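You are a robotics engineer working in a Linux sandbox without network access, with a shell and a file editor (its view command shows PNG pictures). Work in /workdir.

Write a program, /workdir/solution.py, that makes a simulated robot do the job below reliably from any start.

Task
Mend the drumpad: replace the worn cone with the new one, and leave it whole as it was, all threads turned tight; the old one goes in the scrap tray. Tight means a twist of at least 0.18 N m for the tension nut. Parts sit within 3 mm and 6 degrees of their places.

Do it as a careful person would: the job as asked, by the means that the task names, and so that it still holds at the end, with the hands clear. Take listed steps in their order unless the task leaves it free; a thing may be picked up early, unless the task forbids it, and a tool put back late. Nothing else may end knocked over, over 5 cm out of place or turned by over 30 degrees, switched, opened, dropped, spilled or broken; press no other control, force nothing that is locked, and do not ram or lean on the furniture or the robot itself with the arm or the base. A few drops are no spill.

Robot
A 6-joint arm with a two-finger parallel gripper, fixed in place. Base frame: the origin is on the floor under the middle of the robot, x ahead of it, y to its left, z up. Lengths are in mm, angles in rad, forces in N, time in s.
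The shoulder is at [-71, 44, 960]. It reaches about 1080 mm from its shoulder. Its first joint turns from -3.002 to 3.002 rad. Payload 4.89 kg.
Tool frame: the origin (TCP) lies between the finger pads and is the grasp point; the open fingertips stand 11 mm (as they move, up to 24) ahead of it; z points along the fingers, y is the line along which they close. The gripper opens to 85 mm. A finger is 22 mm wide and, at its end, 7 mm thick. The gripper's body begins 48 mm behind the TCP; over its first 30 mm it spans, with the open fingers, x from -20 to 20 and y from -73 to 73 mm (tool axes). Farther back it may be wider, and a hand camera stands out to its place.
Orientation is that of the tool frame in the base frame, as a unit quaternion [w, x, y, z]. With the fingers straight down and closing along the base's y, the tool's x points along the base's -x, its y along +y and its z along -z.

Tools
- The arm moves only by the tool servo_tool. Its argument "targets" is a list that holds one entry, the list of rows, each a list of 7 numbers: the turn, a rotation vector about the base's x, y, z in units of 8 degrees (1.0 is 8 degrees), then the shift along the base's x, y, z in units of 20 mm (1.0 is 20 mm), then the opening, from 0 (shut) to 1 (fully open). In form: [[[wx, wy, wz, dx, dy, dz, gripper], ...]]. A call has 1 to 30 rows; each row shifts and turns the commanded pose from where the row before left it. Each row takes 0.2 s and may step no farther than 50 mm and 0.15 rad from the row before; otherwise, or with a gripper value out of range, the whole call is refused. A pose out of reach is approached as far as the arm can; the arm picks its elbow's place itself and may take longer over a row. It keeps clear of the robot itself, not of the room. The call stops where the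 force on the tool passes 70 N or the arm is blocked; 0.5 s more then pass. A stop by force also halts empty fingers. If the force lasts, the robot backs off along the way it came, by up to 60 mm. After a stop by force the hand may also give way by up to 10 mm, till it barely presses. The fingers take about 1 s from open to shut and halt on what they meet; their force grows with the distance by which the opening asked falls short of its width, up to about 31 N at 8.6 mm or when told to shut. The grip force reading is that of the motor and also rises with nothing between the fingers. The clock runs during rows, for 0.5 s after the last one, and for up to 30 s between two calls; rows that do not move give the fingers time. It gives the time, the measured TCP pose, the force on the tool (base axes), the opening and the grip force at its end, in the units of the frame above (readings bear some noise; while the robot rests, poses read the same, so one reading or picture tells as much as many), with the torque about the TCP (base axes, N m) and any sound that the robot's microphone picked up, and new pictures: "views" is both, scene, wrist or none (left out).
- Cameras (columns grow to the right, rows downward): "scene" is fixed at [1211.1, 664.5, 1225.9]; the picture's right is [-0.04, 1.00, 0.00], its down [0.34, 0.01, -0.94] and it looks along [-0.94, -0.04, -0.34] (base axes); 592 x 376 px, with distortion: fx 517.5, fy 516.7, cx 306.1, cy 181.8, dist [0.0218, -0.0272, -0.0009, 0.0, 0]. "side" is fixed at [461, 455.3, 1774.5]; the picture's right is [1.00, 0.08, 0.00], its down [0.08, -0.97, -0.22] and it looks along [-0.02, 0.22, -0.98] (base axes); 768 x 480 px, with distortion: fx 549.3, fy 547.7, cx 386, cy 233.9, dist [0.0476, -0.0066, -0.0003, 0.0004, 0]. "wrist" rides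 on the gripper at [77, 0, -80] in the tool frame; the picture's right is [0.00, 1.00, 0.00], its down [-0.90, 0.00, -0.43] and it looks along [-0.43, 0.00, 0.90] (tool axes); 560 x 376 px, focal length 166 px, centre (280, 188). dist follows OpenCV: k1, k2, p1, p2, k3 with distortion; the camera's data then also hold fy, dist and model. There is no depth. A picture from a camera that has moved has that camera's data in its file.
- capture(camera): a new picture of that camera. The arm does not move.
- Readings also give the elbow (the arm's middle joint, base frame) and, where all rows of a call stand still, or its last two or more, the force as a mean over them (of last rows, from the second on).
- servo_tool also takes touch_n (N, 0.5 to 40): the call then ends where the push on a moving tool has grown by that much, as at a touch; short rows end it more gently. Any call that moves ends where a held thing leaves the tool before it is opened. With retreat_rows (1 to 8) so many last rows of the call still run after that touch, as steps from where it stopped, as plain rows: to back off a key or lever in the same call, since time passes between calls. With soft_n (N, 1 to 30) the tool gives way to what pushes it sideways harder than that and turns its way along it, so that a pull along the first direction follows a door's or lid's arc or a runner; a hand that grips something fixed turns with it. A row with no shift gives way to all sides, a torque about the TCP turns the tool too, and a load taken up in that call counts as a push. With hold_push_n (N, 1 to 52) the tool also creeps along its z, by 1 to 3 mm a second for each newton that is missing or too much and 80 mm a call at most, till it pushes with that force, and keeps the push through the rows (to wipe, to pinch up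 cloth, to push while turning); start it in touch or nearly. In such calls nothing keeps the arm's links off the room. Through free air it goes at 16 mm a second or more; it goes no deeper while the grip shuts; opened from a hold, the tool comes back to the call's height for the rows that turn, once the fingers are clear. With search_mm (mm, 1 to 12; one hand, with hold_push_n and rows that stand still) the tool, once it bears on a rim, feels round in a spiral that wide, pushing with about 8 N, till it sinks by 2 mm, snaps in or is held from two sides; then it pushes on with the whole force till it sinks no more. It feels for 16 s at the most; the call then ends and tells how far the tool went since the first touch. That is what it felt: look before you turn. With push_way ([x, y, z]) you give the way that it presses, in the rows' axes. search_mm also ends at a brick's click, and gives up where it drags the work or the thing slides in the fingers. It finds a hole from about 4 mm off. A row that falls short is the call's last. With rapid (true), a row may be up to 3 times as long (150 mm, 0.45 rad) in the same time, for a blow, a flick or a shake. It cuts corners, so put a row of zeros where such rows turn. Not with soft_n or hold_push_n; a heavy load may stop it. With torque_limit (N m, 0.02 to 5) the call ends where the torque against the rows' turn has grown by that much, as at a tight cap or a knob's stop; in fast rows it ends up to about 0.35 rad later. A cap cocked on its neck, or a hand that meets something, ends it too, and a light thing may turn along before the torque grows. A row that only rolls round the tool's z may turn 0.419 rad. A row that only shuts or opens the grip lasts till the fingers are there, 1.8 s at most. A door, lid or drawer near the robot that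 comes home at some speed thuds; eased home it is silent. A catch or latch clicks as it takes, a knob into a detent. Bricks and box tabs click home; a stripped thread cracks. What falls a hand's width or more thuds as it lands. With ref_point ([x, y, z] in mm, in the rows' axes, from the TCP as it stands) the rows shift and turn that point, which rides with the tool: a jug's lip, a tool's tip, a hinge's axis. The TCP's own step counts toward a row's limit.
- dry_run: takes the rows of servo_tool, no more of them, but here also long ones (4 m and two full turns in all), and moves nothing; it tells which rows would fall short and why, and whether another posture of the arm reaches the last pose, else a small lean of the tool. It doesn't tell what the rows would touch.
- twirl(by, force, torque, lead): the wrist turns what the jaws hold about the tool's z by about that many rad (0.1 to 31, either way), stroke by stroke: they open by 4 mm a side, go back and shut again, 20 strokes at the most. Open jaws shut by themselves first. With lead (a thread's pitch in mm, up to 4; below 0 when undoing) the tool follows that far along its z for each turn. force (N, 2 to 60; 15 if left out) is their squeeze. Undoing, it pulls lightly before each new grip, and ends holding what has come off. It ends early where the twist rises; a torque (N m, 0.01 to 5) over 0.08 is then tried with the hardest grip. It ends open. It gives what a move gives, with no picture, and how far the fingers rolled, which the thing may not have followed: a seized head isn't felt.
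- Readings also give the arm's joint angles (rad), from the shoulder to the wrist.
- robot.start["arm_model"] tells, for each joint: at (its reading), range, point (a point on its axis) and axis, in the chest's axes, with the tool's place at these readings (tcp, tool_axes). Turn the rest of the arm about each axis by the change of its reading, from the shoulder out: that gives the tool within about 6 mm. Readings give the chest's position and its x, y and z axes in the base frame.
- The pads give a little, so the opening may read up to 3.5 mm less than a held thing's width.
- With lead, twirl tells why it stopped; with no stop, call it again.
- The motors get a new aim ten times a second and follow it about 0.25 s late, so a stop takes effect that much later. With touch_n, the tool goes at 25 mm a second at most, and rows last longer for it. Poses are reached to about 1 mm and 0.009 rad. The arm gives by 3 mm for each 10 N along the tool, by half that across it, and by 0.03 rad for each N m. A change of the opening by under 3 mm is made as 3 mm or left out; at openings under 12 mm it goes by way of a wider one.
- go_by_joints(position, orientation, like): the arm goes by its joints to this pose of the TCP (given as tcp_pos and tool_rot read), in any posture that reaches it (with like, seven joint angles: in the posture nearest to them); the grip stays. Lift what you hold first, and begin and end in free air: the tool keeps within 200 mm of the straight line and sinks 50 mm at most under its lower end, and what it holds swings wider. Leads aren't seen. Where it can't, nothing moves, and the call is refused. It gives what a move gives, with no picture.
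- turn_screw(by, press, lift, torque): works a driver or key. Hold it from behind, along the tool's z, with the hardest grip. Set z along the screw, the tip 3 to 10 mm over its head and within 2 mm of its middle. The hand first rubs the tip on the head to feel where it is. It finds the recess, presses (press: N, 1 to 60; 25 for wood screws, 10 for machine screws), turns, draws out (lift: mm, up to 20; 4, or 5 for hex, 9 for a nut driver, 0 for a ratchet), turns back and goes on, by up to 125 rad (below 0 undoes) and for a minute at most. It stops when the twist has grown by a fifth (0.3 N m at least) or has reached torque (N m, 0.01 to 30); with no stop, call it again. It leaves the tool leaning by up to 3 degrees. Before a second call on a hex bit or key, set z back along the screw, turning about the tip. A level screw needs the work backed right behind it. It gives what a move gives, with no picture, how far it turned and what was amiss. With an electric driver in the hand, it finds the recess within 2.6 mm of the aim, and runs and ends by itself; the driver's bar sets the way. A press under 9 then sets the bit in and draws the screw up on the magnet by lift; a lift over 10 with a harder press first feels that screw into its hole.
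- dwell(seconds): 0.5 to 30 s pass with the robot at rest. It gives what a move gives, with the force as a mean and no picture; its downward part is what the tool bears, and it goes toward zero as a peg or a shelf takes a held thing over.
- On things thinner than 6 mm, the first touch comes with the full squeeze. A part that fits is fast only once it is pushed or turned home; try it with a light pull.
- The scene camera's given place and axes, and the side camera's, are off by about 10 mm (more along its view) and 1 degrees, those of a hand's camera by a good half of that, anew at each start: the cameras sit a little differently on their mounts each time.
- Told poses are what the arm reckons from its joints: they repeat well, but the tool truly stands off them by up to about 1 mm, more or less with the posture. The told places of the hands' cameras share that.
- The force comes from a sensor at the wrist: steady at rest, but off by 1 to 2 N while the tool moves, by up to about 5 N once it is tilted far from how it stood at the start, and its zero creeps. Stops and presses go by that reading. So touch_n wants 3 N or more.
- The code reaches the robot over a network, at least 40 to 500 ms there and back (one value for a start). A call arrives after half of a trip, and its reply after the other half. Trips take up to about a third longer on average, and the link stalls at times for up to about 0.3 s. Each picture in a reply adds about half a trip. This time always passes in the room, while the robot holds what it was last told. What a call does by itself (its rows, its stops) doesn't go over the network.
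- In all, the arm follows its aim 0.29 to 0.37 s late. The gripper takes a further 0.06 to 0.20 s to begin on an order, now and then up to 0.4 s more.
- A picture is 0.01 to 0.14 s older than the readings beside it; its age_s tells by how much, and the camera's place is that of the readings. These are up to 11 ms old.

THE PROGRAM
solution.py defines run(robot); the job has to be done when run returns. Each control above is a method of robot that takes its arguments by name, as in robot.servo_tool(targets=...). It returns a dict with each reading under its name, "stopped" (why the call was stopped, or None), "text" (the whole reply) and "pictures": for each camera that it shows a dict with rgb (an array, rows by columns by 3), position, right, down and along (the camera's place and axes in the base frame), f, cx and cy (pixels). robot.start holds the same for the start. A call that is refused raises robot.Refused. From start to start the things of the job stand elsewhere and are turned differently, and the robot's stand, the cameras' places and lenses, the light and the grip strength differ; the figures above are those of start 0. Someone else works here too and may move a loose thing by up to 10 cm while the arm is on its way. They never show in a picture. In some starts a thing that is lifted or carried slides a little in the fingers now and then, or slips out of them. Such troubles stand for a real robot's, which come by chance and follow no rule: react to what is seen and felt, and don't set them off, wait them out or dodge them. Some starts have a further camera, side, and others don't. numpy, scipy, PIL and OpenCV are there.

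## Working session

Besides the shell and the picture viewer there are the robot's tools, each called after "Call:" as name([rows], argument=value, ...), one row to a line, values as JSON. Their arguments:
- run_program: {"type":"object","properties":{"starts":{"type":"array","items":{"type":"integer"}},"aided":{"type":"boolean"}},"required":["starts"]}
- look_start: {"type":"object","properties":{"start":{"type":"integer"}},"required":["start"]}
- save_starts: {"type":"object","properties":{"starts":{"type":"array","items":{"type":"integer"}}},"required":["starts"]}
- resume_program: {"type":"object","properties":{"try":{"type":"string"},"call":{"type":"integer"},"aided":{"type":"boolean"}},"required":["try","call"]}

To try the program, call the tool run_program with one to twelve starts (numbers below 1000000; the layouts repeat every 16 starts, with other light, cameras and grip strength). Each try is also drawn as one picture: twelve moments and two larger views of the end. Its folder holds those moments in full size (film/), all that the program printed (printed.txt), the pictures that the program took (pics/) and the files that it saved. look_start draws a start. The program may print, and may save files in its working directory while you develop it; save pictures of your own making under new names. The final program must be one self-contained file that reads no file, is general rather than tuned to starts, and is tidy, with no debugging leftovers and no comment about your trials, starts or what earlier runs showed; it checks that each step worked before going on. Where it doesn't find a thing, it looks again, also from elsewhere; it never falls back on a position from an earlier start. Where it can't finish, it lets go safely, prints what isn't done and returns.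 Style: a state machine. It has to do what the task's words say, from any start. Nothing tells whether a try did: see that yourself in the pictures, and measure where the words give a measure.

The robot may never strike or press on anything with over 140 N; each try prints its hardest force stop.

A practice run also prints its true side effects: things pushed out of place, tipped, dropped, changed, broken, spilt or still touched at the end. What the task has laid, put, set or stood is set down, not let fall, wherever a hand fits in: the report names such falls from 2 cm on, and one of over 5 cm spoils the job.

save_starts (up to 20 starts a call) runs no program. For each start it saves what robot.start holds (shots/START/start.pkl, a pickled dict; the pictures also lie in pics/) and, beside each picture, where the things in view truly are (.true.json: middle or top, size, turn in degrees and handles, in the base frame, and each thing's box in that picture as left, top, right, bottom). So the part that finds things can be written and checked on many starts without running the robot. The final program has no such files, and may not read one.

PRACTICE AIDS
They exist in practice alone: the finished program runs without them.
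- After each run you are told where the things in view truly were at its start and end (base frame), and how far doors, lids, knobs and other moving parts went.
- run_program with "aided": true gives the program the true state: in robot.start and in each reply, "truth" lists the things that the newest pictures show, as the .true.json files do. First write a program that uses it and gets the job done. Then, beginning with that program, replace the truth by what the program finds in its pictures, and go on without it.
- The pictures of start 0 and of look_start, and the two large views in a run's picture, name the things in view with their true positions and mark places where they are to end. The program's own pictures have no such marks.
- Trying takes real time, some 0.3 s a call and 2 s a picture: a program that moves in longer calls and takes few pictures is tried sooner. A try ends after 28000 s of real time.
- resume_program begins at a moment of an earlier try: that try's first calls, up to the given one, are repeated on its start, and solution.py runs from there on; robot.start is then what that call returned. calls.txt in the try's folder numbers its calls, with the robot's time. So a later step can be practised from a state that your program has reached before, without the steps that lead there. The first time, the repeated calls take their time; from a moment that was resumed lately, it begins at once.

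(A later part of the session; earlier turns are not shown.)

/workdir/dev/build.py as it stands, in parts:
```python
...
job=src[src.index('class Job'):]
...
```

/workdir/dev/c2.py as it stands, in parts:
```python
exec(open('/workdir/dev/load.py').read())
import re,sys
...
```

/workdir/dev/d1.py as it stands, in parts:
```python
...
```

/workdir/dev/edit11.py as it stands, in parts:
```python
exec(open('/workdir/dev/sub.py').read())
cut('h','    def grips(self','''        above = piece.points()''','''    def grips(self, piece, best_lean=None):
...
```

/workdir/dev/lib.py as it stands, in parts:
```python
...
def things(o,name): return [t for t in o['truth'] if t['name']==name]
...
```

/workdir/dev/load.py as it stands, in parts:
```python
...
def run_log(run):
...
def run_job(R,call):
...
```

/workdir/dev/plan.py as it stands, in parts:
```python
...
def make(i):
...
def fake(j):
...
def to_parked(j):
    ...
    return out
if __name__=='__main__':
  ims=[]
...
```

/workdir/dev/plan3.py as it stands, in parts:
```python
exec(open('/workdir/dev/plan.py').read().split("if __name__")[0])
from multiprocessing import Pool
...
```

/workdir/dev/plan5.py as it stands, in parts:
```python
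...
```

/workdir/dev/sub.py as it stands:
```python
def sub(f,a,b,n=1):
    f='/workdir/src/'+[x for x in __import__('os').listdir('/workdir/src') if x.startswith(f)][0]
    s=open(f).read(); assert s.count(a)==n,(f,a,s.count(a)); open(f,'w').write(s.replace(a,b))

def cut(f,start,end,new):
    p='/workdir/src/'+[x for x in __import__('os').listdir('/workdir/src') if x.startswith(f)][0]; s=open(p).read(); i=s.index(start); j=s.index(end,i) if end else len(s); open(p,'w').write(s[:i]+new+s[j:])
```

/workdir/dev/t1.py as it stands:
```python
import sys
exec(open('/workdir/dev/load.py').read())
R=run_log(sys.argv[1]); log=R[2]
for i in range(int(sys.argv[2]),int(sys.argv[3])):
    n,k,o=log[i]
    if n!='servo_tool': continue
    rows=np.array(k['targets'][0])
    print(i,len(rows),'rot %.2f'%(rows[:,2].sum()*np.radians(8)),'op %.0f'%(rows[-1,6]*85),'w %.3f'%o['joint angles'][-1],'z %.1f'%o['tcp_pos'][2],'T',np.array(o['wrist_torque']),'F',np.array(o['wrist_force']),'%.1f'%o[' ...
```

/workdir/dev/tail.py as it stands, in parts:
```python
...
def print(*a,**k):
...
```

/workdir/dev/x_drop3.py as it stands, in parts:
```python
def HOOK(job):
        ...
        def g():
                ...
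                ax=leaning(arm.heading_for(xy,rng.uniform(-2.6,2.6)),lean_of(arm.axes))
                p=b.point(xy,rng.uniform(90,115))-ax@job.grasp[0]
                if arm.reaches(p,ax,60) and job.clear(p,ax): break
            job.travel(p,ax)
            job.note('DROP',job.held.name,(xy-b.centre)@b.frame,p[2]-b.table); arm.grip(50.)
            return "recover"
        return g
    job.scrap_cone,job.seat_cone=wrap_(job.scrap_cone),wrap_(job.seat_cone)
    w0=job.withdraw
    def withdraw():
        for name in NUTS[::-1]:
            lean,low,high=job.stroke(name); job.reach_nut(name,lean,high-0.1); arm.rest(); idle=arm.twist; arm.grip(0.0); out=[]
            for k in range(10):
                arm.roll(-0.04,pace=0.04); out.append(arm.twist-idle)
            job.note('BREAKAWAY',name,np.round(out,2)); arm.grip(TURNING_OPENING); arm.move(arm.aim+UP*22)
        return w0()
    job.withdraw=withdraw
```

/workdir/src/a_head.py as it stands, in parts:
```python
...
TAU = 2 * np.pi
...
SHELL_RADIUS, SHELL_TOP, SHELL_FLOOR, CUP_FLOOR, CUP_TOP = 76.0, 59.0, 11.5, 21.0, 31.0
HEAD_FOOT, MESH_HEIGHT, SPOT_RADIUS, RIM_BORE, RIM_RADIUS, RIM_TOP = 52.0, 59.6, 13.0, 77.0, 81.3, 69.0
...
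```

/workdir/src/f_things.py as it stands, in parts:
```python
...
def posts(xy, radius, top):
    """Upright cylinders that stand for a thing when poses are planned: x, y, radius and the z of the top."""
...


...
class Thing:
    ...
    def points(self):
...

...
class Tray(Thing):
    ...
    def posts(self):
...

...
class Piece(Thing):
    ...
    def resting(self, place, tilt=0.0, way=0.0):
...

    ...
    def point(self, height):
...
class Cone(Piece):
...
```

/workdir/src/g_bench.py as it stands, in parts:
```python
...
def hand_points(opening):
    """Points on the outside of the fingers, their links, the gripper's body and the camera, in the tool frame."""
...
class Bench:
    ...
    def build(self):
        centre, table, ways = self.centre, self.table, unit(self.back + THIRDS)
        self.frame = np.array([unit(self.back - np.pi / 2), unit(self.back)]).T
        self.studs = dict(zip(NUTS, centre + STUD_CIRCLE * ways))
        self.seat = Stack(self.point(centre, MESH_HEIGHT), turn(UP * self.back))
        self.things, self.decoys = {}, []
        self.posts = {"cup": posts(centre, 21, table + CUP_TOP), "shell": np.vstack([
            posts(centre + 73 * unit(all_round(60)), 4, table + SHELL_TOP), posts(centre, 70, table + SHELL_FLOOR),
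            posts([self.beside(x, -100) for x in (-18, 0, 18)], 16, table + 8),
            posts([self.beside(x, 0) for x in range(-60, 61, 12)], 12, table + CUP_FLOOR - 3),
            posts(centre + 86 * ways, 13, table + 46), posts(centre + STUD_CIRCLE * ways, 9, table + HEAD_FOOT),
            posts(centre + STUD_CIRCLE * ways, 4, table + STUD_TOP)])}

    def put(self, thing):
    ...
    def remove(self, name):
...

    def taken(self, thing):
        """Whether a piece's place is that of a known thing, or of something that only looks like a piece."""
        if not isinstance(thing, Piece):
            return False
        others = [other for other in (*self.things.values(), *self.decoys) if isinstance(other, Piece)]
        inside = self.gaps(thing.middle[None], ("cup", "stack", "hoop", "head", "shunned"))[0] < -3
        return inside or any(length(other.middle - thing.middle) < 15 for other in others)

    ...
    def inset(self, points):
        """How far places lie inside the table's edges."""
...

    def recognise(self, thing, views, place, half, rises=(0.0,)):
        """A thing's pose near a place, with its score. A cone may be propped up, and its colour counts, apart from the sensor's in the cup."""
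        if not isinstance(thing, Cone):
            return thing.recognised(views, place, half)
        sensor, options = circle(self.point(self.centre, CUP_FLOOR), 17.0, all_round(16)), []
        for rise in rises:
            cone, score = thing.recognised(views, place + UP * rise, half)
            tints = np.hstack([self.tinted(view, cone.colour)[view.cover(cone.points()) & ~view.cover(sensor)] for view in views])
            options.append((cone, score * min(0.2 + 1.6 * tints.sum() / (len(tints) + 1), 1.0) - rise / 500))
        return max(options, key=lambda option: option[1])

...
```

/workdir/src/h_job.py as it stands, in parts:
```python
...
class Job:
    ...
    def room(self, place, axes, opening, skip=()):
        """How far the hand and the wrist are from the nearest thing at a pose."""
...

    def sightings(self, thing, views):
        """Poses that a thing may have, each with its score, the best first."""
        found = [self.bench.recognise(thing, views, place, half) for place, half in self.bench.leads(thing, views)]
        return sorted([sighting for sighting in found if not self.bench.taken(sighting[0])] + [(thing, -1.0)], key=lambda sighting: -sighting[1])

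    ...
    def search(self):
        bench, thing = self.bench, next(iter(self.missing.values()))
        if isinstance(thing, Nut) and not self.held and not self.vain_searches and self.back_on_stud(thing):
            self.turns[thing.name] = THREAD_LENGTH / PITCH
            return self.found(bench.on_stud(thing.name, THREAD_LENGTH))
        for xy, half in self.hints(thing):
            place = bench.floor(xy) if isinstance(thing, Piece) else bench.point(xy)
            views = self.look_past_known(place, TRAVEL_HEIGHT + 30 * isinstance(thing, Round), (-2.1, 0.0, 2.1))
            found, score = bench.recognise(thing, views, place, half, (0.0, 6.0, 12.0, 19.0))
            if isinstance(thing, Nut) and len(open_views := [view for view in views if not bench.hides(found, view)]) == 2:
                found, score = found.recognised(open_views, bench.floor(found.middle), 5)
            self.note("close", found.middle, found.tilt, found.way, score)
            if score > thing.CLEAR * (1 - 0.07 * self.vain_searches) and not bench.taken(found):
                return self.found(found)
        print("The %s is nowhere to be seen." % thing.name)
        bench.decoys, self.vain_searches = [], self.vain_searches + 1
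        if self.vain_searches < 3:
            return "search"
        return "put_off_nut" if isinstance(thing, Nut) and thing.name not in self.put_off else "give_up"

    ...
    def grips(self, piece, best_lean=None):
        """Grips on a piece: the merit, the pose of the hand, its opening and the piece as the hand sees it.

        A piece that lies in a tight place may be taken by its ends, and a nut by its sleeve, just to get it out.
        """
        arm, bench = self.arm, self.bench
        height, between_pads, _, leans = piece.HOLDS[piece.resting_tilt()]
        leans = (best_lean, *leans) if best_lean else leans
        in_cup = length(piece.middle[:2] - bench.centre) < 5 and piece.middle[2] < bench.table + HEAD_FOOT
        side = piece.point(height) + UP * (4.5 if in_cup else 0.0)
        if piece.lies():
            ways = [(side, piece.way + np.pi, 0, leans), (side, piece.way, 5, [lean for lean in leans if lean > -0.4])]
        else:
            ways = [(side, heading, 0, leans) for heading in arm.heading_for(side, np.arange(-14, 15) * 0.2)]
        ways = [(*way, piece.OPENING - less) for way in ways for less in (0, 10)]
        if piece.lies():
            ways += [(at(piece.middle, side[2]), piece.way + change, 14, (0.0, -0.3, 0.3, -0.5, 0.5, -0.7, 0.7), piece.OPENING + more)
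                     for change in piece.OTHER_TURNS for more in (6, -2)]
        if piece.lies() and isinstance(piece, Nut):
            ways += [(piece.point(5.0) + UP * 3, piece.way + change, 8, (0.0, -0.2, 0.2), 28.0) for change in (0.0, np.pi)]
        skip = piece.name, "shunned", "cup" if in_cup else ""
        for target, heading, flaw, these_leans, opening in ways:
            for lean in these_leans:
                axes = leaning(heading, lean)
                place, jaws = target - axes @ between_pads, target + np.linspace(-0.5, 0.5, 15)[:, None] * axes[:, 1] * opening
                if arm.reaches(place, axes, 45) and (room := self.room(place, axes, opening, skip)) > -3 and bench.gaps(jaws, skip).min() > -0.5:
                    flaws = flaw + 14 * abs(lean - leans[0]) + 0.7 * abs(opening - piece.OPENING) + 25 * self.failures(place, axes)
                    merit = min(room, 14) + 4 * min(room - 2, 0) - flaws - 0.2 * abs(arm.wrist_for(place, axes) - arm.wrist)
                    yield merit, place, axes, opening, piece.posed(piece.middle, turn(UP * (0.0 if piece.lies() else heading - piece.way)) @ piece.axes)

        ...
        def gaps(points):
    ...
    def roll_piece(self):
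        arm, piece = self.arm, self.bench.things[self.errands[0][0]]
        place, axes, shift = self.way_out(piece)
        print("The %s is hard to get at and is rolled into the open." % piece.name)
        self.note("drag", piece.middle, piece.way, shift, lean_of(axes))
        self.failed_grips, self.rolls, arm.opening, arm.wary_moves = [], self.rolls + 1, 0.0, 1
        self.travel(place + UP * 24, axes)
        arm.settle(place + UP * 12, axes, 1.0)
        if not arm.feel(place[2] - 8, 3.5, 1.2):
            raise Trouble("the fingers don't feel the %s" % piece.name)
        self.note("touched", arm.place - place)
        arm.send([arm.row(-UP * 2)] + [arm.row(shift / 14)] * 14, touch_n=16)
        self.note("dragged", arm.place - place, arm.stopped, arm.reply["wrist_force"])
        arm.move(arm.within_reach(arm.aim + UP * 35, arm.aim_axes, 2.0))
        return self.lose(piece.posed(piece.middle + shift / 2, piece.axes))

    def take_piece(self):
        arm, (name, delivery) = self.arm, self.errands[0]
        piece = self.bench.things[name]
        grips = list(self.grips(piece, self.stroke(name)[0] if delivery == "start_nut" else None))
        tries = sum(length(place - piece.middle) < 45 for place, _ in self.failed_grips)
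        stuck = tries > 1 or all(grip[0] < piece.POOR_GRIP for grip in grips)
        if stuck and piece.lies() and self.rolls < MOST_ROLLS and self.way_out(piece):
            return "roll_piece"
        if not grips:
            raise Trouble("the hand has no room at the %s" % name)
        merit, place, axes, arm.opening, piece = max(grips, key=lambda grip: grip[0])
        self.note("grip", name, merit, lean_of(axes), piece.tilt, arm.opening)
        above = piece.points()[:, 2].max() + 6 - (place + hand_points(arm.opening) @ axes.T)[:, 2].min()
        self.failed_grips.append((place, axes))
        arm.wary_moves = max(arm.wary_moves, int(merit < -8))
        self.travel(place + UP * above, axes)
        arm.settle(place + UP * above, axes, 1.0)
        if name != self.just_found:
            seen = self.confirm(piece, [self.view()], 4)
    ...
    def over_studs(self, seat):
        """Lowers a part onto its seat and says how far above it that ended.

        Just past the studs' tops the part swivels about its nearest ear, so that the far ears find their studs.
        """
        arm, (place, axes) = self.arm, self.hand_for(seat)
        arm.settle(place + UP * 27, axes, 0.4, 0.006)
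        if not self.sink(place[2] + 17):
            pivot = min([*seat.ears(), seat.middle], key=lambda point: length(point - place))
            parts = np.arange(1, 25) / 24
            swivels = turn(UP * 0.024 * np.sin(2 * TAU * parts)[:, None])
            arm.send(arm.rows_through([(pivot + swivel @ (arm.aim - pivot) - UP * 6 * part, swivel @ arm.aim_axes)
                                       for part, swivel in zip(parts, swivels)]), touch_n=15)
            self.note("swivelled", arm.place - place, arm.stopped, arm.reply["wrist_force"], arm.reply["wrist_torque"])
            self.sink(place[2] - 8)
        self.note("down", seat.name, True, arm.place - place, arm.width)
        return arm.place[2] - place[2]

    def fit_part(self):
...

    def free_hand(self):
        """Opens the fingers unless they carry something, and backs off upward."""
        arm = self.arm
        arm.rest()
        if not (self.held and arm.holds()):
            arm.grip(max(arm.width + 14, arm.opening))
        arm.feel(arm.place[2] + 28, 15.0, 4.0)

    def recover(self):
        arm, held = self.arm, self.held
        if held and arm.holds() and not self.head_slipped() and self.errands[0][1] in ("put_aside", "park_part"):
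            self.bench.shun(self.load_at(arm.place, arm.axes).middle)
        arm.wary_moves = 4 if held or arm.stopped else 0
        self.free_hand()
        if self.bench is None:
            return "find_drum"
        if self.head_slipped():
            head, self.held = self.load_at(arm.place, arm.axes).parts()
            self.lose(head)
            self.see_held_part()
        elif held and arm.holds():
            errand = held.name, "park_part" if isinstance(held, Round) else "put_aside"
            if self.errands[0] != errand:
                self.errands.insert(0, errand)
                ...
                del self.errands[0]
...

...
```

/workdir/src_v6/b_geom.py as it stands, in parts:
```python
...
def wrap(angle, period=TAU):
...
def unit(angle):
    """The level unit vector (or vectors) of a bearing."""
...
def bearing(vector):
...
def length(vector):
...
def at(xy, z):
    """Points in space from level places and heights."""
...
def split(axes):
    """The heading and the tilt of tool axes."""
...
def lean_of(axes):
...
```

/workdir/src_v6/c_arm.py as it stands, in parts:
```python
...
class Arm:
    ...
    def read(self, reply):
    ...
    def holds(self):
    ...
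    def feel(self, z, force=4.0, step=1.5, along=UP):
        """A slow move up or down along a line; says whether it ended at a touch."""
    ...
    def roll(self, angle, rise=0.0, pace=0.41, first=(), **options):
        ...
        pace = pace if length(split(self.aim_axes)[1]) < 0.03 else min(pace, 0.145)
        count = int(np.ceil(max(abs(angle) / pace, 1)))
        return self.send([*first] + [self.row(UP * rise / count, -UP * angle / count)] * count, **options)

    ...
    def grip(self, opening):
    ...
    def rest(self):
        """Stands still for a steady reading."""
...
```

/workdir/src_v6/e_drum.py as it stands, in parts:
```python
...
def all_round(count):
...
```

```bash
cd /workdir; python dev/d1.py 029; grep -h -A1 -E 'BREAK| twist' runs/029*/notes.txt | grep -E 'BREAK| twist' | sed 's/  */ /g' | cut -c1-140
```

```text
start170 
 #211 D (382,-214|0) !257hand has no room  (397,-221|None) (395,-220|None) !296hand has no room  (400,-222|0) (395,-221|0) !335hand has no room  (397,-221|0) (401,-220|None) !394hand has no room  (393,-221|0) (399,-221|0) !433hand
 #688 D (-44,-128|125) !707fingers met somet (-44,-128|125)
 #781 D (-25,48|90) !805ve ended early: s (-25,48|90) !833fingers met somet (-25,48|90) drag (-17,45|90)
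 #900 D (-25,-3|0) (-191,62|0)
start171  !103ve ended early: s (87,-50|0)
 #159 D (-31,-44|125) !183fingers met somet (-31,-45|125) !205fingers met somet (-31,-45|125) drag (-31,-44|125) !242ve ended early: s (-31,-45|125) !266fingers met somet (-31,-45|125) drag (-31,-45|125) !304fingers met somet (-31
 #599 D (-95,1|0)
 #637 D (-52,6|0) !661ve ended early: o !664ve ended early: s !667ve ended early: s !670ve ended early: s
start172 
 #148 D (-29,-27|20)
 #167 D (-44,28|128) !191fingers met somet (-44,28|128) !214fingers met somet (-44,28|128) drag (-44,30|125) !252fingers met somet (-45,31|125) !280fingers met somet (-44,30|125) drag (-39,32|125) !323fingers met somet (-38,32|125
 #425 D (-44,35|125) !446fingers met somet (-44,35|125) !467grip on the new c (-38,36|90) drag (-41,30|90) !501fingers met somet (-41,31|90) !526fingers met somet (-40,31|90) drag (-41,30|90) !562fingers met somet (-41,30|90)
 #614 D (-128,122|125) (-201,85|0) !754#754 !!! tighten_ (87,-50|0)
start173 
 #145 D (8,50|90)
 #196 D (-160,15|0)
 #217 D (-8,51|90) !242fingers met somet (-7,51|90) !269fingers met somet (-8,51|90) drag (-14,46|90)
 #338 D (-43,9|0) !385head left the fin (0,1|None) !420hoop does not go  (0,0|None) (0,0|None) (77,-142|180) (142,-158|76) (139,-125|76)
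start175 
 #150 D (-23,-39|125) !204ve ended early: s (-51,-17|82)
 #344 D (-11,13|0)
 #364 D (-131,61|0)
start179 
 #152 D (-43,-16|19)
 #171 D (-47,-3|0)
 #207 D (-17,50|125) !227fingers met somet (-16,50|125) !250fingers met somet (-16,50|125) drag !270fingers don't fee (-17,50|125) !289fingers met somet (-17,51|125) !311grip on the new c (-24,49|125) drag (-19,49|125) !345fingers
 #447 D (-19,51|90) !471fingers met somet (-20,51|90) !499fingers met somet (-20,50|90) drag (-22,44|90) !541fingers met somet (-22,45|90) !560fingers met somet (-21,43|90) drag (-21,43|90) !596fingers met somet (-22,43|90) !619fi
2515 #1077 twist 0.803 0.0 [0. 0.21 0.3 0.31 0.28 0.24 0.11 0.33 0.26 0.42] 40.7
2630 #1121 twist 0.501 0.01 [0. 0.23 0.18 0.21 0.35] 41.1
2854 #1186 twist 0.24 0.0 [0. 0.3 0.31 0.35] 40.7
2887 #1208 BREAKAWAY third nut [0.36 0.36 0.34 0.28 0.28 0.17 0.16 0.11 0.11 0.05]
2913 #1227 BREAKAWAY second nut [0.22 0.2 0.16 0.15 0.1 0.16 0.23 0.19 0.21 0.14]
2936 #1245 BREAKAWAY first nut [0.1 0.19 0.28 0.28 0.18 0.19 0.16 0.13 0.08 0.04]
1934 #859 twist 0.417 0.01 [0. 0.17 0.23 0.33 0.39] 37.0
2051 #910 twist 0.552 0.02 [0. 0.17 0.32 0.24 0.19 0.38] 36.6
2160 #957 twist 0.581 0.02 [0. 0.28 0.32 0.28 0.2 0.13 0.44] 36.7
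2189 #979 BREAKAWAY third nut [0.23 0.2 0.17 0.27 0.31 0.38 0.41 0.37 0.31 0.23]
2209 #998 BREAKAWAY second nut [0.18 0.17 0.18 0.23 0.27 0.26 0.22 0.12 0.14 0.03]
2230 #1016 BREAKAWAY first nut [0.32 0.28 0.3 0.21 0.12 0.15 0.06 0.08 0.03 0.01]
1413 #602 twist 0.623 0.01 [0. 0.17 0.22 0.24 0.19 0.38] 32.3
1528 #643 twist 0.314 0.03 [0. 0.2 0.29 0.35] 33.0
1637 #682 twist 0.358 0.0 [0. 0.25 0.18 0.38] 32.9
1670 #704 BREAKAWAY third nut [0.25 0.25 0.22 0.15 0.15 0.22 0.34 0.4 0.34 0.31]
1692 #722 BREAKAWAY second nut [0.16 0.22 0.23 0.19 0.12 0.14 0.08 0.03 0.04 0.04]
1715 #740 BREAKAWAY first nut [0.16 0.18 0.22 0.29 0.24 0.18 0.12 0.1 0.11 0.08]
1227 #461 twist 0.51 0.0 [0. 0.19 0.06 0.23 0.41] 43.1
1347 #501 twist 0.698 -0.01 [0. 0.18 0.28 0.27 0.17 0.17 0.4 ] 43.1
1475 #548 twist 0.403 0.01 [0. 0.14 0.1 0.34] 43.0
1518 #573 BREAKAWAY third nut [0.08 0.09 0.16 0.26 0.36 0.4 0.47 0.42 0.39 0.38]
1546 #591 BREAKAWAY second nut [0.23 0.32 0.32 0.27 0.11 0.17 0.15 0.11 0.07 0.02]
1574 #609 BREAKAWAY first nut [0.1 0.07 0.14 0.12 0.28 0.24 0.21 0.1 0.14 0.09]
2341 #842 twist 0.773 -0.02 [0. 0.13 0.18 0.28 0.27 0.19 0.34 0.33 0.4 ] 33.0
2466 #887 twist 0.805 -0.04 [0. 0.12 0.2 0.29 0.27 0.16 0.26 0.32 0.42] 32.4
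2593 #933 twist 0.36 -0.03 [0. 0.25 0.19 0.36] 32.9
2634 #958 BREAKAWAY third nut [0.24 0.25 0.23 0.2 0.17 0.12 0.2 0.23 0.33 0.37]
2662 #976 BREAKAWAY second nut [0.31 0.22 0.22 0.15 0.11 0.1 0.05 0. 0.02 0.02]
2689 #994 BREAKAWAY first nut [0.25 0.19 0.15 0.16 0.12 0.17 0.27 0.2 0.2 0.14]
```

```bash
cd /workdir; sed -n '/DROP/,$p' runs/029_start170/notes.txt | grep -E 'DROP|TRUTH|!!|close' | sed 's/  */ /g' | cut -c1-130 | head -34; grep -A8 '!!!' runs/029_start172/notes.txt | cut -c1-160
```

```text
 614 #211 DROP worn cone [-71.161 -7.503] 119.851
 652 #225 close [ 84.774 624.94 753.798] 2.15 1.401 0.107
 663 #231 close [133.774 575.19 757.2 ] 1.571 -2.286 0.167
 684 #241 close [114.024 594.69 757.2 ] 1.571 -2.256 0.152
 696 #247 close [329.774 822.94 778.7 ] 0.0 0.0 0.152
 717 #257 close [751.774 939.94 763.2 ] 1.571 -4.159 0.298
 717 #257 TRUTH ([284.0, 767.0, 816.0], 0, -38.0) [ 382.169 -214.452]
 717 #257 !! take_piece Trouble('the hand has no room at the worn cone')
 744 #270 close [263.274 494.19 753.798] 2.15 -1.601 0.037
 758 #276 close [767.274 945.69 763.2 ] 1.571 -4.159 0.351
 758 #276 TRUTH None [ 397.217 -221.298]
 788 #290 close [263.774 494.44 753.798] 2.15 -1.611 0.04
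 802 #296 close [764.774 944.44 763.2 ] 1.571 -4.159 0.368
 802 #296 TRUTH None [ 394.562 -220.423]
 802 #296 !! take_piece Trouble('the hand has no room at the worn cone')
 829 #309 close [263.774 494.44 753.798] 2.15 -1.611 0.038
 844 #315 close [769.774 947.69 763.2 ] 1.571 -4.159 0.313
 844 #315 TRUTH ([284.0, 767.0, 816.0], 0, -38.0) [ 400.4 -221.642]
 876 #329 close [263.774 494.19 753.798] 2.15 -1.601 0.038
 888 #335 close [765.274 944.69 763.2 ] 1.571 -4.159 0.368
 888 #335 TRUTH ([284.0, 767.0, 816.0], 0, -38.0) [ 395.093 -220.598]
 888 #335 !! take_piece Trouble('the hand has no room at the worn cone')
 913 #348 close [767.024 945.94 763.2 ] 1.571 -4.159 0.368
 913 #348 TRUTH ([284.0, 767.0, 816.0], 0, -38.0) [ 397.215 -220.945]
 941 #362 close [778.274 956.19 763.2 ] 1.571 -4.451 0.221
 954 #368 close [224.774 488.19 769.2 ] 1.571 -2.396 0.125
 974 #378 close [113.024 595.69 757.2 ] 1.571 -2.256 0.156
 988 #384 close [329.524 822.19 778.7 ] 0.0 0.0 0.182
1008 #394 close [769.024 948.94 763.2 ] 1.571 -4.159 0.356
1008 #394 TRUTH None [ 400.749 -220.227]
1008 #394 !! take_piece Trouble('the hand has no room at the worn cone')
1035 #407 close [263.774 494.69 753.798] 2.15 -1.641 0.037
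1049 #413 close [764.274 942.69 763.2 ] 1.571 -4.159 0.355
1049 #413 TRUTH ([284.0, 767.0, 816.0], 0, -38.0) [ 392.974 -221.312]
1706 #754 !!! tighten_nut Traceback (most recent call last):
  File "solution.py", line 2053, in wrapped
    try: return f()
                ~^^
  File "solution.py", line 1753, in tighten_nut
    self.reach_nut(name, lean, np.clip(arm.wrist - 0.3, low, max(low, high - 1.2)))
    ~~~~~~~~~~~~~~^^^^^^^^^^^^^^^^^^^^^^^^^^^^^^^^^^^^^^^^^^^^^^^^^^^^^^^^^^^^^^^^^
  File "solution.py", line 1677, in reach_nut
    arm.roll(wrist - arm.wrist, place[2] - arm.aim[2], first=[arm.grip_row(TURNING_OPENING)])
```

```bash
cd /workdir; cat > dev/c3.py <<'E'
exec(open('/workdir/dev/load.py').read())
import re,sys
for run in sorted(glob.glob('/workdir/runs/%s*'%sys.argv[1])):
    R=run_log(run.split('/')[-1]); k=0; last=None
    for l in open(run+'/notes.txt'):
        if ' grip ' in l and '!!' not in l: last=re.sub(' +',' ',l.strip()).split(' grip ')[1]
        if '!! take_piece' in l and ('met some' in l or 'ended early' in l) and k<4:
            k+=1; n=int(re.search(r'#(\d+)',l).group(1)); j=run_job(R,n-1); b=j.bench; o=R[2][n-1][2]; j.arm.read(o); a=j.arm
            pc=b.things[j.errands[0][0]]; P=a.place+hand_points(a.width)@a.axes.T; g=b.gaps(P,(pc.name,)); i=np.argmin(g)
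            L=lambda p:np.array([*((p[:2]-b.centre)@b.frame),p[2]-b.table]).round()
            own=(cdist(P,pc.points()).min())
            print(run[-3:],n,last,'| tcp',L(a.place),'pc',L(pc.middle),'head %.0f'%np.degrees(wrap(split(a.axes)[0]-bearing(pc.middle[:2]-b.centre))),'F',np.array(o['wrist_force']).round(),'T',np.array(o['wrist_torque']),'gap %.0f'%g[i],hand_points(a.width)[i].round(),L(P[i]))
E
python dev/c3.py 029
```

```text
170 707 worn cone -22.708 -0.7 2.15 48.0 | tcp [ -48. -127.   33.] pc [ -44. -128.   14.] head 98 F [-1.  0. -0.] T [ 0.03 -0.14 -0.02] gap 2 [ 0. 31. 20.] [ -42. -160.   18.]
170 805 new cone -37.608 -0.7 1.571 48.0 | tcp [-25.  43.  77.] pc [-25.  48.  29.] head -30 F [ 3. -2.  0.] T [0.24 0.34 0.05] gap -1 [-11. -32.  17.] [-57.  46.  58.]
170 833 new cone -39.194 -0.7 1.571 48.0 | tcp [-24.  42.  74.] pc [-25.  48.  29.] head -13 F [ 3. -1. -2.] T [ 0.29  0.49 -0.06] gap 0 [  0. -24.  20.] [-50.  48.  59.]
171 183 worn cone -27.716 -0.3 2.15 50.0 | tcp [-24. -41.  80.] pc [-31. -44.  26.] head 153 F [-1.  0.  2.] T [-0.05 -0.06 -0.02] gap -1 [-11.  32.  19.] [-13. -72.  58.]
171 205 worn cone -26.804 -0.6 2.15 50.0 | tcp [-29. -43.  75.] pc [-31. -45.  26.] head 155 F [-1.  2.  0.] T [0.22 0.02 0.12] gap -2 [-11.  32.  20.] [-11. -70.  52.]
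171 242 worn cone -28.556 -0.3 2.15 50.0 | tcp [-24. -39.  73.] pc [-31. -44.  26.] head 154 F [-1.  2.  2.] T [0.01 0.   0.05] gap -1 [-11.  32.  20.] [-13. -70.  52.]
171 266 worn cone -32.544 -0.6 2.15 40.0 | tcp [-28. -43.  74.] pc [-31. -45.  26.] head 154 F [-0.  0.  1.] T [0.   0.02 0.06] gap 3 [-11.  27.  21.] [-13. -65.  50.]
172 191 worn cone -33.78 -0.6 2.15 40.0 | tcp [-45.  26.  82.] pc [-44.  28.  26.] head 122 F [-2. -1.  5.] T [-0.2   0.1   0.08] gap -1 [-11.  24.  21.] [-69.  23.  58.]
172 214 worn cone -30.836 -0.3 2.15 50.0 | tcp [-44.  22.  81.] pc [-44.  28.  32.] head 121 F [-1.  0.  2.] T [-0.05  0.01  0.07] gap -0 [-11.  25.  20.] [-69.  28.  59.]
172 252 worn cone -23.332 -0.6 2.15 50.0 | tcp [-44.  27.  81.] pc [-44.  30.  26.] head 126 F [-1. -0.  4.] T [-0.09 -0.02  0.17] gap -0 [-11.  25.  20.] [-70.  24.  59.]
172 280 worn cone -38.566 -0.5 2.15 48.0 | tcp [-47.  33.  81.] pc [-45.  31.  26.] head -155 F [-1. -1.  4.] T [0.02 0.11 0.09] gap -1 [-11. -24.  20.] [-44.  58.  58.]
173 242 new cone -24.356 -0.3 1.571 50.0 | tcp [-1. 47. 79.] pc [-8. 51. 29.] head -151 F [-2. -2.  4.] T [0.25 0.08 0.12] gap -1 [-11. -29.  20.] [19. 69. 58.]
173 269 new cone -31.433 -0.3 1.571 50.0 | tcp [-1. 46. 76.] pc [-7. 51. 29.] head 29 F [ 1. -1.  1.] T [-0.03  0.1   0.  ] gap -2 [ 0. 29. 19.] [18. 68. 57.]
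179 227 new cone -28.771 -0.3 2.15 50.0 | tcp [-18.  45.  80.] pc [-17.  50.  32.] head 151 F [ 0. -0.  1.] T [0.02 0.09 0.03] gap -0 [-11.  29.  20.] [-45.  55.  59.]
179 250 new cone -33.214 -0.0 2.15 50.0 | tcp [-18.  41.  78.] pc [-16.  50.  32.] head 149 F [ 0. -0.  1.] T [ 0.   -0.03  0.03] gap -0 [-11.  32.  20.] [-47.  59.  59.]
179 289 new cone -30.774 -0.3 2.15 40.0 | tcp [-18.  45.  75.] pc [-17.  50.  26.] head 149 F [ 0. -0.  1.] T [-0.02  0.08  0.03] gap -1 [-11.  27.  21.] [-44.  55.  52.]
179 345 new cone -25.144 -0.3 2.15 50.0 | tcp [-19.  42.  73.] pc [-19.  49.  32.] head 155 F [0. 0. 2.] T [-0.04  0.03  0.03] gap -1 [-11.  32.  20.] [-50.  49.  52.]
```

```bash
cd /workdir; grep -A22 '!!!' runs/029_start172/notes.txt | tail -14 | cut -c1-260; python dev/t1.py 029_start172 750 757; echo; grep -B4 -A4 '#103 ' runs/029_start171/notes.txt | cut -c1-220;  python dev/t1.py 029_start171 96 106; echo; sed -n '/#637 /,$p' runs/029_start171/notes.txt | cut -c1-240 | head -24; python dev/t1.py 029_start171 650 672
```

```text
    ~~~~~~~~^^^^^^^^^^^^^^^^^^^^^^^^^^^^^^^^^^^^^^^^^^^^^^^^^^^^^^^^^^^^^^^^^^^^^^^^^^^^^^^^^
  File "solution.py", line 258, in roll
    return self.send([*first] + [self.row(UP * rise / count, -UP * angle / count)] * count, **options)
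           ~~~~~~~~~^^^^^^^^^^^^^^^^^^^^^^^^^^^^^^^^^^^^^^^^^^^^^^^^^^^^^^^^^^^^^^^^^^^^^^^^^^^^^^^^^^
  File "solution.py", line 186, in send
    self.read(self.robot.servo_tool(targets=[part.tolist()], **options))
              ~~~~~~~~~~~~~~~~~~~~~^^^^^^^^^^^^^^^^^^^^^^^^^^^^^^^^^^^^
  File "solution.py", line 2019, in call
    o=f(**k)
           ~~~~~~~~~~~~^^
750 1 rot -0.01 op 40 w -2.852 z 844.1 T [ 0.05  0.19 -0.03] F [ 0.8 -0.5  0.8] 39.9 
751 16 rot -5.70 op 0 w 2.857 z 843.1 T [0.01 0.14 0.01] F [ 0.6 -0.6  5.6] 25.2 
752 15 rot 5.71 op 40 w -2.854 z 843.0 T [ 0.02  0.22 -0.03] F [ 1.1 -0.3  0.7] 39.9 
753 16 rot -5.70 op 0 w -0.562 z 842.3 T [ 0.08  0.13 -0.29] F [ 0.5 -0.4  0.6] 24.8 stopped in row 10: the torque 
754 2 rot 0.00 op 40 w -0.585 z 842.3 T [ 0.    0.15 -0.02] F [ 0.6 -0.2  0.7] 39.9 
755 1 rot 0.00 op 54 w -0.585 z 842.3 T [ 0.    0.16 -0.03] F [ 0.6 -0.1  0.8] 53.9 
756 7 rot 0.00 op 54 w -0.585 z 870.9 T [ 0.11  0.12 -0.03] F [ 0.4 -0.9  0.8] 53.9 

 211 #82 > undo_nut third nut
 211 #82 stroke third nut 0.0 -2.85 2.85
 281 #102 > put_aside third nut
 281 #102 aside third nut [  99.394 -112.787] 0.0 -0.001
 283 #103 !! put_aside Trouble('a move ended early: stopped in row 4: the held thing left the tool; the commanded pose is now the measured one')
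 283 #103 > recover third nut
 287 #106 > search third nut
 299 #114    TRUTH ([391.0, 743.0, 817.0], 0, 45.0) [ 86.603 -50.   ]
 299 #114 > undo_nut third nut
 299 #114 stroke third nut 0.0 -2.85 2.85
96 15 rot -5.70 op 40 w 2.850 z 844.6 T [-0.1   0.04  0.  ] F [0.3 0.8 0.8] 40.0 
97 15 rot 5.70 op 0 w -2.852 z 845.8 T [-0.18  0.07 -0.03] F [ 1.   1.2 -0.2] 24.8 
98 15 rot -5.70 op 40 w 2.848 z 844.9 T [-0.1   0.11 -0.01] F [0.8 0.8 0.2] 40.0 
99 15 rot 5.70 op 0 w -2.850 z 845.4 T [-0.1   0.12  0.  ] F [0.8 0.8 0.1] 25.3 
100 5 rot 0.00 op 0 w -2.848 z 852.1 T [-0.11  0.2  -0.01] F [1.4 0.9 0.1] 25.3 
101 5 rot 0.00 op 0 w -2.848 z 862.0 T [-0.12  0.07 -0.01] F [0.8 0.2 0.4] 24.8 
102 13 rot -0.63 op 0 w -2.841 z 881.7 T [-0.09  0.01 -0.01] F [0.2 0.8 1.4] 0.0 stopped in row 4: the held thi
103 2 rot 0.00 op 0 w -2.840 z 881.7 T [-0.08  0.04 -0.01] F [0.4 0.7 1.4] 0.0 
104 1 rot 0.00 op 14 w -2.840 z 881.7 T [-0.11  0.02  0.  ] F [0.2 0.8 1.2] 14.1 
105 7 rot 0.00 op 14 w -2.840 z 909.8 T [-0.03  0.08 -0.01] F [ 0.6  0.2 -0.2] 14.1 

1491 #637 DROP new cone [-51.248   4.682] 115.69
1492 #638 > recover new cone
1496 #641 > search new cone
1520 #651 close [251.633 684.65  775.9  ] 0.0 0.0 0.42
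1520 #651    TRUTH ([253.0, 685.0, 775.0], 0, 61.0) [-52.01    6.081]
1520 #651 > take_piece new cone
1520 #651 grip new cone -10.788 -0.0 0.0 50.0
1545 #661 !! take_piece Trouble('a move ended early: out of reach')
1545 #661 > recover new cone
1548 #663 > put_aside new cone
1548 #663 aside new cone [-71.06   98.745] 0.0 -0.003
1549 #664 !! put_aside Trouble("a move ended early: stopped in row 1: the force on the tool changed by as much as was asked; the commanded pose now lies on the row's line, as far along as the tool got")
1549 #664 > recover new cone
1551 #666 > put_aside new cone
1551 #666 aside new cone [-71.06   98.745] 0.0 -0.003
1553 #667 !! put_aside Trouble("a move ended early: stopped in row 1: the force on the tool changed by as much as was asked; the commanded pose now lies on the row's line, as far along as the tool got")
1553 #667 > recover new cone
1555 #669 > put_aside new cone
1555 #669 aside new cone [-71.06   98.745] 0.0 -0.003
1557 #670 !! put_aside Trouble("a move ended early: stopped in row 1: the force on the tool changed by as much as was asked; the commanded pose now lies on the row's line, as far along as the tool got")
1557 #670 > give_up new cone
651 29 rot 3.29 op 50 w -1.203 z 819.5 T [-0.06  0.15 -0.03] F [1.2 0.6 1.4] 50.4 
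652 1 rot -0.00 op 50 w -1.203 z 819.7 T [-0.06  0.14 -0.03] F [1.2 0.6 1.3] 50.4 
653 1 rot -0.00 op 50 w -1.203 z 819.7 T [-0.07  0.19 -0.03] F [1.4 0.7 1.4] 50.4 
654 8 rot 0.00 op 50 w -1.203 z 787.3 T [-0.07  0.02 -0.04] F [0.4 0.1 5.4] 50.4 
655 1 rot -0.00 op 50 w -1.203 z 787.2 T [-0.04  0.03 -0.04] F [0.8 0.1 6.7] 50.4 
656 1 rot -0.00 op 50 w -1.197 z 786.8 T [ 0.05 -0.08 -0.09] F [ 2.3 -0.7  9.7] 50.9 
657 1 rot -0.00 op 50 w -1.197 z 786.7 T [ 0.03 -0.08 -0.07] F [ 2.2 -0.6 10. ] 50.9 
658 1 rot 0.00 op 50 w -1.199 z 786.9 T [ 0.06 -0.02 -0.04] F [ 2.4  0.2 10.5] 50.9 
659 1 rot 0.00 op 23 w -1.183 z 785.0 T [ 0.07  0.02 -0.38] F [-11.7 -16.7  10.4] 30.7 
660 2 rot -0.00 op 23 w -1.183 z 785.1 T [ 0.15 -0.08 -0.49] F [ -8.2  -7.2 -20.3] 30.4 
661 2 rot 0.00 op 23 w -1.183 z 785.1 T [ 0.08 -0.13 -0.49] F [ -8.6  -7.3 -20.3] 30.4 
662 7 rot 0.00 op 23 w -1.171 z 785.6 T [-0.01  0.14 -0.43] F [0.9 0.3 0.3] 29.6 stopped in row 3: the force on
663 15 rot 0.85 op 23 w -1.168 z 785.9 T [ 0.08  0.03 -0.51] F [-0.7 -2.  -0.1] 29.6 stopped in row 1: the force on
664 2 rot 0.00 op 23 w -1.169 z 785.8 T [ 0.    0.06 -0.43] F [1.1 2.1 0.4] 29.6 
665 7 rot 0.00 op 23 w -1.166 z 785.9 T [-0.1   0.12 -0.42] F [ 1.4  1.1 -0.1] 29.6 stopped in row 4: the force on
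666 15 rot 0.85 op 23 w -1.168 z 786.6 T [-0.18  0.18 -0.4 ] F [1.7 0.7 1. ] 29.6 stopped in row 1: the force on
667 2 rot 0.00 op 23 w -1.168 z 786.6 T [-0.17  0.12 -0.41] F [2.  1.4 1.7] 29.6 
668 7 rot 0.00 op 23 w -1.164 z 786.7 T [-0.11  0.12 -0.41] F [1.3 0.7 0.1] 29.6 stopped in row 3: the force on
669 15 rot 0.85 op 23 w -1.166 z 786.9 T [-0.07  0.12 -0.41] F [ 2.   1.5 -1.4] 29.6 stopped in row 1: the force on
670 11 rot 0.00 op 23 w -1.162 z 787.0 T [-0.01  0.21 -0.54] F [ 0.8 -0.8  0.5] 28.8 stopped in row 3: the force on
671 2 rot 0.00 op 23 w -1.168 z 786.9 T [-0.1   0.27 -0.42] F [2.7 2.2 0.6] 29.6 
```

```bash
cd /workdir; grep -A26 '!!!' runs/029_start172/notes.txt | grep -i 'refused:' | cut -c1-400; cat > dev/t2.py <<'E'
exec(open('/workdir/dev/load.py').read())
best=[]
for run in sorted(glob.glob('/workdir/runs/02[2-9]*')):
    try: s,log,marks=pickle.load(open(run+'/log.pkl','rb'))
    except Exception: continue
    for i,(n,k,o) in enumerate(log):
        if n=='servo_tool':
            r=np.array(k['targets'][0]); m=length(r[:,:3])*np.radians(8)>0.151
            if m.any(): best.append((length(r[m,3:6]).max()*20,run[-12:],i))
print(sorted(best)[-6:],len(best))
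E
python dev/t2.py
```

```text
Refused: row 2 steps farther than a row can; nothing moved
[(np.float64(1.3000007897801424), '029_start175', 492), (np.float64(1.4000008220319842), '022_start155', 321), (np.float64(1.4999994488557604), '022_start152', 232), (np.float64(1.6999991338866494), '022_start151', 333), (np.float64(1.7999986001027537), '022_start144', 235), (np.float64(1.7999994488558286), '022_start152', 315)] 2333
```

```bash
cd /workdir; cat > /tmp/e.py <<'E'
exec(open('/workdir/dev/sub.py').read())
sub('c','count = int(np.ceil(max(abs(angle) / pace, 1)))','count = int(np.ceil(max(abs(angle) / pace, abs(rise), 1)))')
sub('g','posts(centre + 73 * unit(all_round(60)), 4, table + SHELL_TOP)','posts(centre + 73 * unit(all_round(120)), 4, table + SHELL_TOP)')
sub('g','''        return inside or any(length(other.middle - thing.middle) < 15 for other in others)''','''        return inside or self.inset(thing.middle) < 0 or any(length(other.middle - thing.middle) < 15 for other in others)''')
sub('g',"Whether a piece's place is that of a known thing, or of something that only looks like a piece.","Whether a piece's place is off the table, that of a known thing, or that of something that only looks like a piece.")
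sub('g','def taken(self','def rules_out(self'); sub('h','bench.taken(','bench.rules_out(',2)
sub('h','''        in_cup = length(piece.middle[:2] - bench.centre) < 5 and piece.middle[2] < bench.table + HEAD_FOOT
''','''        inward = at(bench.centre - piece.middle[:2], 0.0)
        in_shell = length(inward) < SHELL_RADIUS and piece.middle[2] < bench.table + HEAD_FOOT
        in_cup, off_wall = in_shell and length(inward) < 5, 0.13 * inward * in_shell
''')
sub('h','''                place, jaws = target - axes @ between_pads, target + np.linspace(-0.5, 0.5, 15)[:, None] * axes[:, 1] * opening
''','''                place, jaws = target + off_wall - axes @ between_pads, target + np.linspace(-0.5, 0.5, 15)[:, None] * axes[:, 1] * opening
''')
sub('h','''        if not grips:
            raise''','''        if not grips:
            self.bench.decoys.append(piece)
            raise''')
sub('h','''    def sightings(self, thing, views):
        """Poses that a thing may have, each with its score, the best first."""
        found = [self.bench.recognise(thing, views, place, half) for place''','''    def sightings(self, thing, views):
        """Poses that a thing may have, each with its score, the best first."""
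        rises = np.arange(0.0, 70.0 if self.vain_searches else 1.0, 12.0)
        found = [self.bench.recognise(thing, views, place, half, rises) for place''')
sub('h','(0.0, 6.0, 12.0, 19.0))','np.arange(0.0, 70.0 if self.vain_searches else 20.0, 6.0))')
sub('g','place, half, rises=(0.0,)):','place, half, rises):')
sub('g','- rise / 500','- min(rise / 500, 0.03)')
cut('h','    def free_hand(self):','    def recover(self):','''    def free_hand(self):
        """Backs off upward, with the fingers opened unless they carry something that comes along."""
        arm, z = self.arm, self.arm.place[2]
        arm.rest()
        if self.held and arm.holds():
            arm.feel(z + 28, 15.0, 4.0)
            if not arm.stopped or arm.place[2] > z + 4:
                return
        arm.grip(max(arm.width + 14, arm.opening))
        arm.feel(z + 28, 15.0, 4.0)

''')
E
python /tmp/e.py; python dev/plan5.py
```

```text
0 123:-23/1 90:-27/-0 123:-12/2 90:-15/3 0:0/3 123:-17/5 90:-27/0 123:-10/2 90:-27/4 0:-7/1 0.5s
1 123:-29/2 0:-7/1 90:-18/2 90:-29/1 90:-16/2 123:-22/3 0:-0/3 90:-15/3 90:1/3 0:-7/1 0.5s
2 123:-12/2 90:-16/3 123:-14/6 90:-10/3 0:-0/3 0:-6/2 123:-3/2 0:-0/3 90:-14/5 123:-22/1 0.2s
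3 90:-18/3 123:-19/3 123:-12/2 0:-7/1 123:-12/2 90:-20/-2 123:-21/2 123:-18/2 90:-19/2 90:-16/1 0.3s
4 90:-13/5 90:-18/2 90:-14/4 90:-14/5 90:-13/5 123:-29/-0 90:-10/3 0:-8/1 123:-22/0 0:-0/3 0.5s
5 90:-29/3 123:-23/1 90:-26/0 123:-14/6 123:-17/3 123:-32/1 123:-14/6 90:-16/2 123:-12/2 0:-0/3 0.5s
6 0:-0/3 90:-26/0 90:-14/4 123:-25/-1 90:-30/-1 123:-23/1 0:0/3 123:-16/1 0:-7/1 90:-26/0 0.3s
7 90:-18/2 90:-16/1 90:-6/1 90:-13/5 0:-1/3 90:-20/-2 90:-16/2 123:-19/3 0:-0/3 90:-9/3 0.2s
8 90:-13/5 123:-23/1 90:-24/2 90:-13/5 90:-17/-0 90:-13/5 90:-24/2 90:-24/2 0:-0/3 0:-0/3 0.5s
9 90:-24/0 90:-13/5 123:-23/2 90:-23/-3 90:-16/2 90:-13/5 90:-13/5 90:-15/3 90:-28/0 0:0/3 0.5s
10 90:-14/4 0:-7/1 90:-15/3 123:-14/6 0:-1/3 0:-1/3 90:-26/0 0:-0/2 90:-28/1 0:-0/3 0.4s
11 123:-23/1 123:-23/1 90:-26/2 90:-25/2 0:-0/3 0:0/3 123:-29/2 123:-21/-2 90:-14/5 0:-0/3 0.5s
12 123:-14/2 90:-24/2 90:-23/2 123:-11/2 90:-18/2 123:-16/6 0:0/3 123:-26/2 0:-8/1 90:-13/5 0.2s
13 123:-14/6 90:-10/3 123:-7/7 90:-22/1 0:-8/1 0:-1/2 90:-25/0 123:-17/3 0:-7/1 123:-25/0 0.2s
14 90:-22/-3 0:-7/1 90:-19/2 90:-13/5 123:-29/0 0:-1/2 123:-14/5 90:-25/2 0:-7/1 90:-21/1 0.2s
15 123:-17/2 0:-0/3 0:-8/1 0:-1/2 123:-25/2 0:-2/2 0:-7/1 90:-19/2 0:-0/3 123:-9/1 0.2s
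[-27.63 -25.85 -22.49 -14.23  -7.26]
```

```bash
cd /workdir; sed -i 's/merit = min(room, 14) + 4 \* min(room - 2, 0) - flaws/merit = min(room, 14) + 6 * min(room - 2, 0) - flaws/' src/h_job.py; cat > dev/plan5.py <<'E'
exec(open('/workdir/dev/plan.py').read().split("if __name__")[0])
rng=np.random.default_rng(0); res=[]; rooms=[]
for i in range(16):
    j=make(i); b=j.bench; fake(j); to_parked(j); b.remove('worn cone'); out=[]
    for k in range(10):
        tilt=rng.choice([0,np.pi/2,np.pi/2,2.15])
        for _ in range(1000):
            c=Cone('worn cone','ochre').resting(b.point(b.centre+unit(rng.uniform(0,TAU))*rng.uniform(44,56),SHELL_FLOOR),tilt,rng.uniform(0,TAU))
            p=c.points(); p=p[p[:,2]>b.table+SHELL_FLOOR+2]
            if -1<b.gaps(p,('worn cone',)).min() and length(p[:,:2]-b.centre).max()>66: break
        b.put(c); t0=time.time(); g=list(j.grips(c)); m=max(g,key=lambda g:g[0]) if g else None
        res.append(m[0] if m else -99); r=j.room(m[1],m[2],m[3],('worn cone',)) if m else -9; rooms.append(r)
        if r<1 and m:
            H=hand_points(m[3]); P=m[1]+H@m[2].T; q=np.argmin(b.gaps(P,('worn cone',))); L=lambda p:np.array([*((p[:2]-b.centre)@b.frame),p[2]-b.table]).round()
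            print(i,int(np.degrees(tilt)),L(c.middle),'%.0f %.1f lean %.1f op %d'%(m[0],r,lean_of(m[2]),m[3]),H[q].round(),L(P[q]))
print(np.percentile(res,[5,10,25,50,75]),np.percentile(rooms,[5,10,25,50,75]))
E
python dev/plan5.py | tail -32
```

```text
0 90 [ 44. -29.  29.] -35 -0.8 lean -0.7 op 48 [ 11. -31.  20.] [70. -9. 32.]
0 90 [-41. -33.  29.] -36 0.6 lean -0.0 op 48 [-19. -36. -19.] [-70. -11.  60.]
0 0 [32. 39. 30.] -10 0.6 lean 0.1 op 50 [ 11. -25.  20.] [43. 11. 19.]
1 0 [ 37. -34.  30.] -10 0.6 lean 0.1 op 50 [11. 25. 20.] [39. -3. 19.]
2 90 [-43. -28.  29.] -33 -2.7 lean -0.7 op 50 [-12.  25. -10.] [-53. -48.  40.]
2 90 [-35. -39.  29.] -33 -0.5 lean -0.7 op 48 [11. 31. 20.] [-65. -26.  32.]
2 90 [ 35. -33.  29.] -18 0.9 lean -0.0 op 50 [-19.  49. -19.] [72. -2. 60.]
2 90 [-39.  30.  29.] -33 0.3 lean -0.3 op 48 [11. 31. 20.] [-31.  61.  25.]
4 0 [-34. -36.  30.] -10 0.6 lean 0.1 op 50 [ 11. -25.  20.] [-45.  -9.  19.]
4 90 [-33. -36.  29.] -35 -0.4 lean -0.5 op 48 [ 11. -31.  20.] [-22. -66.  28.]
5 90 [ 30. -39.  29.] -18 0.9 lean -0.0 op 50 [-19. -49. -19.] [ -6. -72.  60.]
5 90 [45. 25. 29.] -35 -0.6 lean -0.7 op 48 [-11.  24.  20.] [51.  1. 17.]
6 0 [-35. -36.  30.] -10 0.6 lean 0.1 op 50 [ 11. -25.  20.] [-41.  -6.  19.]
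6 90 [-41. -25.  29.] -19 0.9 lean -0.3 op 50 [-11.  25.  20.] [-28.   5.  19.]
7 123 [-13.  47.  26.] -26 0.8 lean -0.7 op 48 [11. 31. 20.] [12. 67. 33.]
8 90 [ 47. -20.  29.] -34 -0.7 lean -0.7 op 48 [ 11. -31.  20.] [70.  2. 32.]
8 90 [ 39. -33.  29.] -36 0.6 lean -0.0 op 48 [-19. -48. -19.] [ 11. -74.  60.]
9 90 [-48. -24.  29.] -36 0.6 lean -0.0 op 48 [-19. -36. -19.] [-72.   5.  60.]
9 90 [-44.  28.  29.] -35 0.6 lean -0.0 op 48 [-19. -36. -19.] [-38.  63.  60.]
9 90 [-0. 50. 29.] -25 0.7 lean -0.7 op 48 [11. 31. 20.] [30. 62. 32.]
10 123 [ 43. -30.  26.] -36 -0.4 lean -0.3 op 40 [11. 27. 21.] [ 44. -54.  25.]
10 123 [ 48. -25.  26.] -40 0.2 lean -0.0 op 48 [-12. -36. -10.] [ 36. -59.  52.]
11 123 [-38.  35.  26.] -36 0.7 lean -0.0 op 48 [-12.  36. -10.] [-67.  14.  52.]
11 123 [-41.  27.  26.] -29 0.4 lean -0.7 op 48 [-11. -24.  20.] [-47.   2.  18.]
11 90 [ 42. -27.  29.] -34 -0.6 lean -0.7 op 48 [-11. -24.  20.] [47. -2. 17.]
12 123 [ 33. -40.  26.] -34 -0.1 lean -0.3 op 40 [  0. -44. -18.] [ 69. -13.  59.]
12 90 [-30. -43.  29.] -36 0.6 lean -0.0 op 48 [-19. -36. -19.] [-64. -26.  60.]
13 123 [ 34. -38.  26.] -28 0.4 lean -0.7 op 48 [-11. -31.  20.] [ 51. -10.  18.]
14 123 [-51.  11.  26.] -28 -2.2 lean -0.9 op 50 [  0.  31. -10.] [-75.  -3.  45.]
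[-35.47 -33.18 -28.43 -18.78 -10.48] [-0.36  0.56  1.53  1.99  3.23]
```

```bash
cd /workdir; python dev/plan.py | grep -c TROUBLE; python - <<'E'
s=open('/workdir/dev/x_drop3.py').read()
s=s[:s.index('    w0=job.withdraw')]+'''    def fit_part(): return None
    job.fit_part=fit_part
'''
open('/workdir/dev/x_drop4.py','w').write(s)
E
python dev/build.py +dev/x_drop4.py
```

```text
0
```

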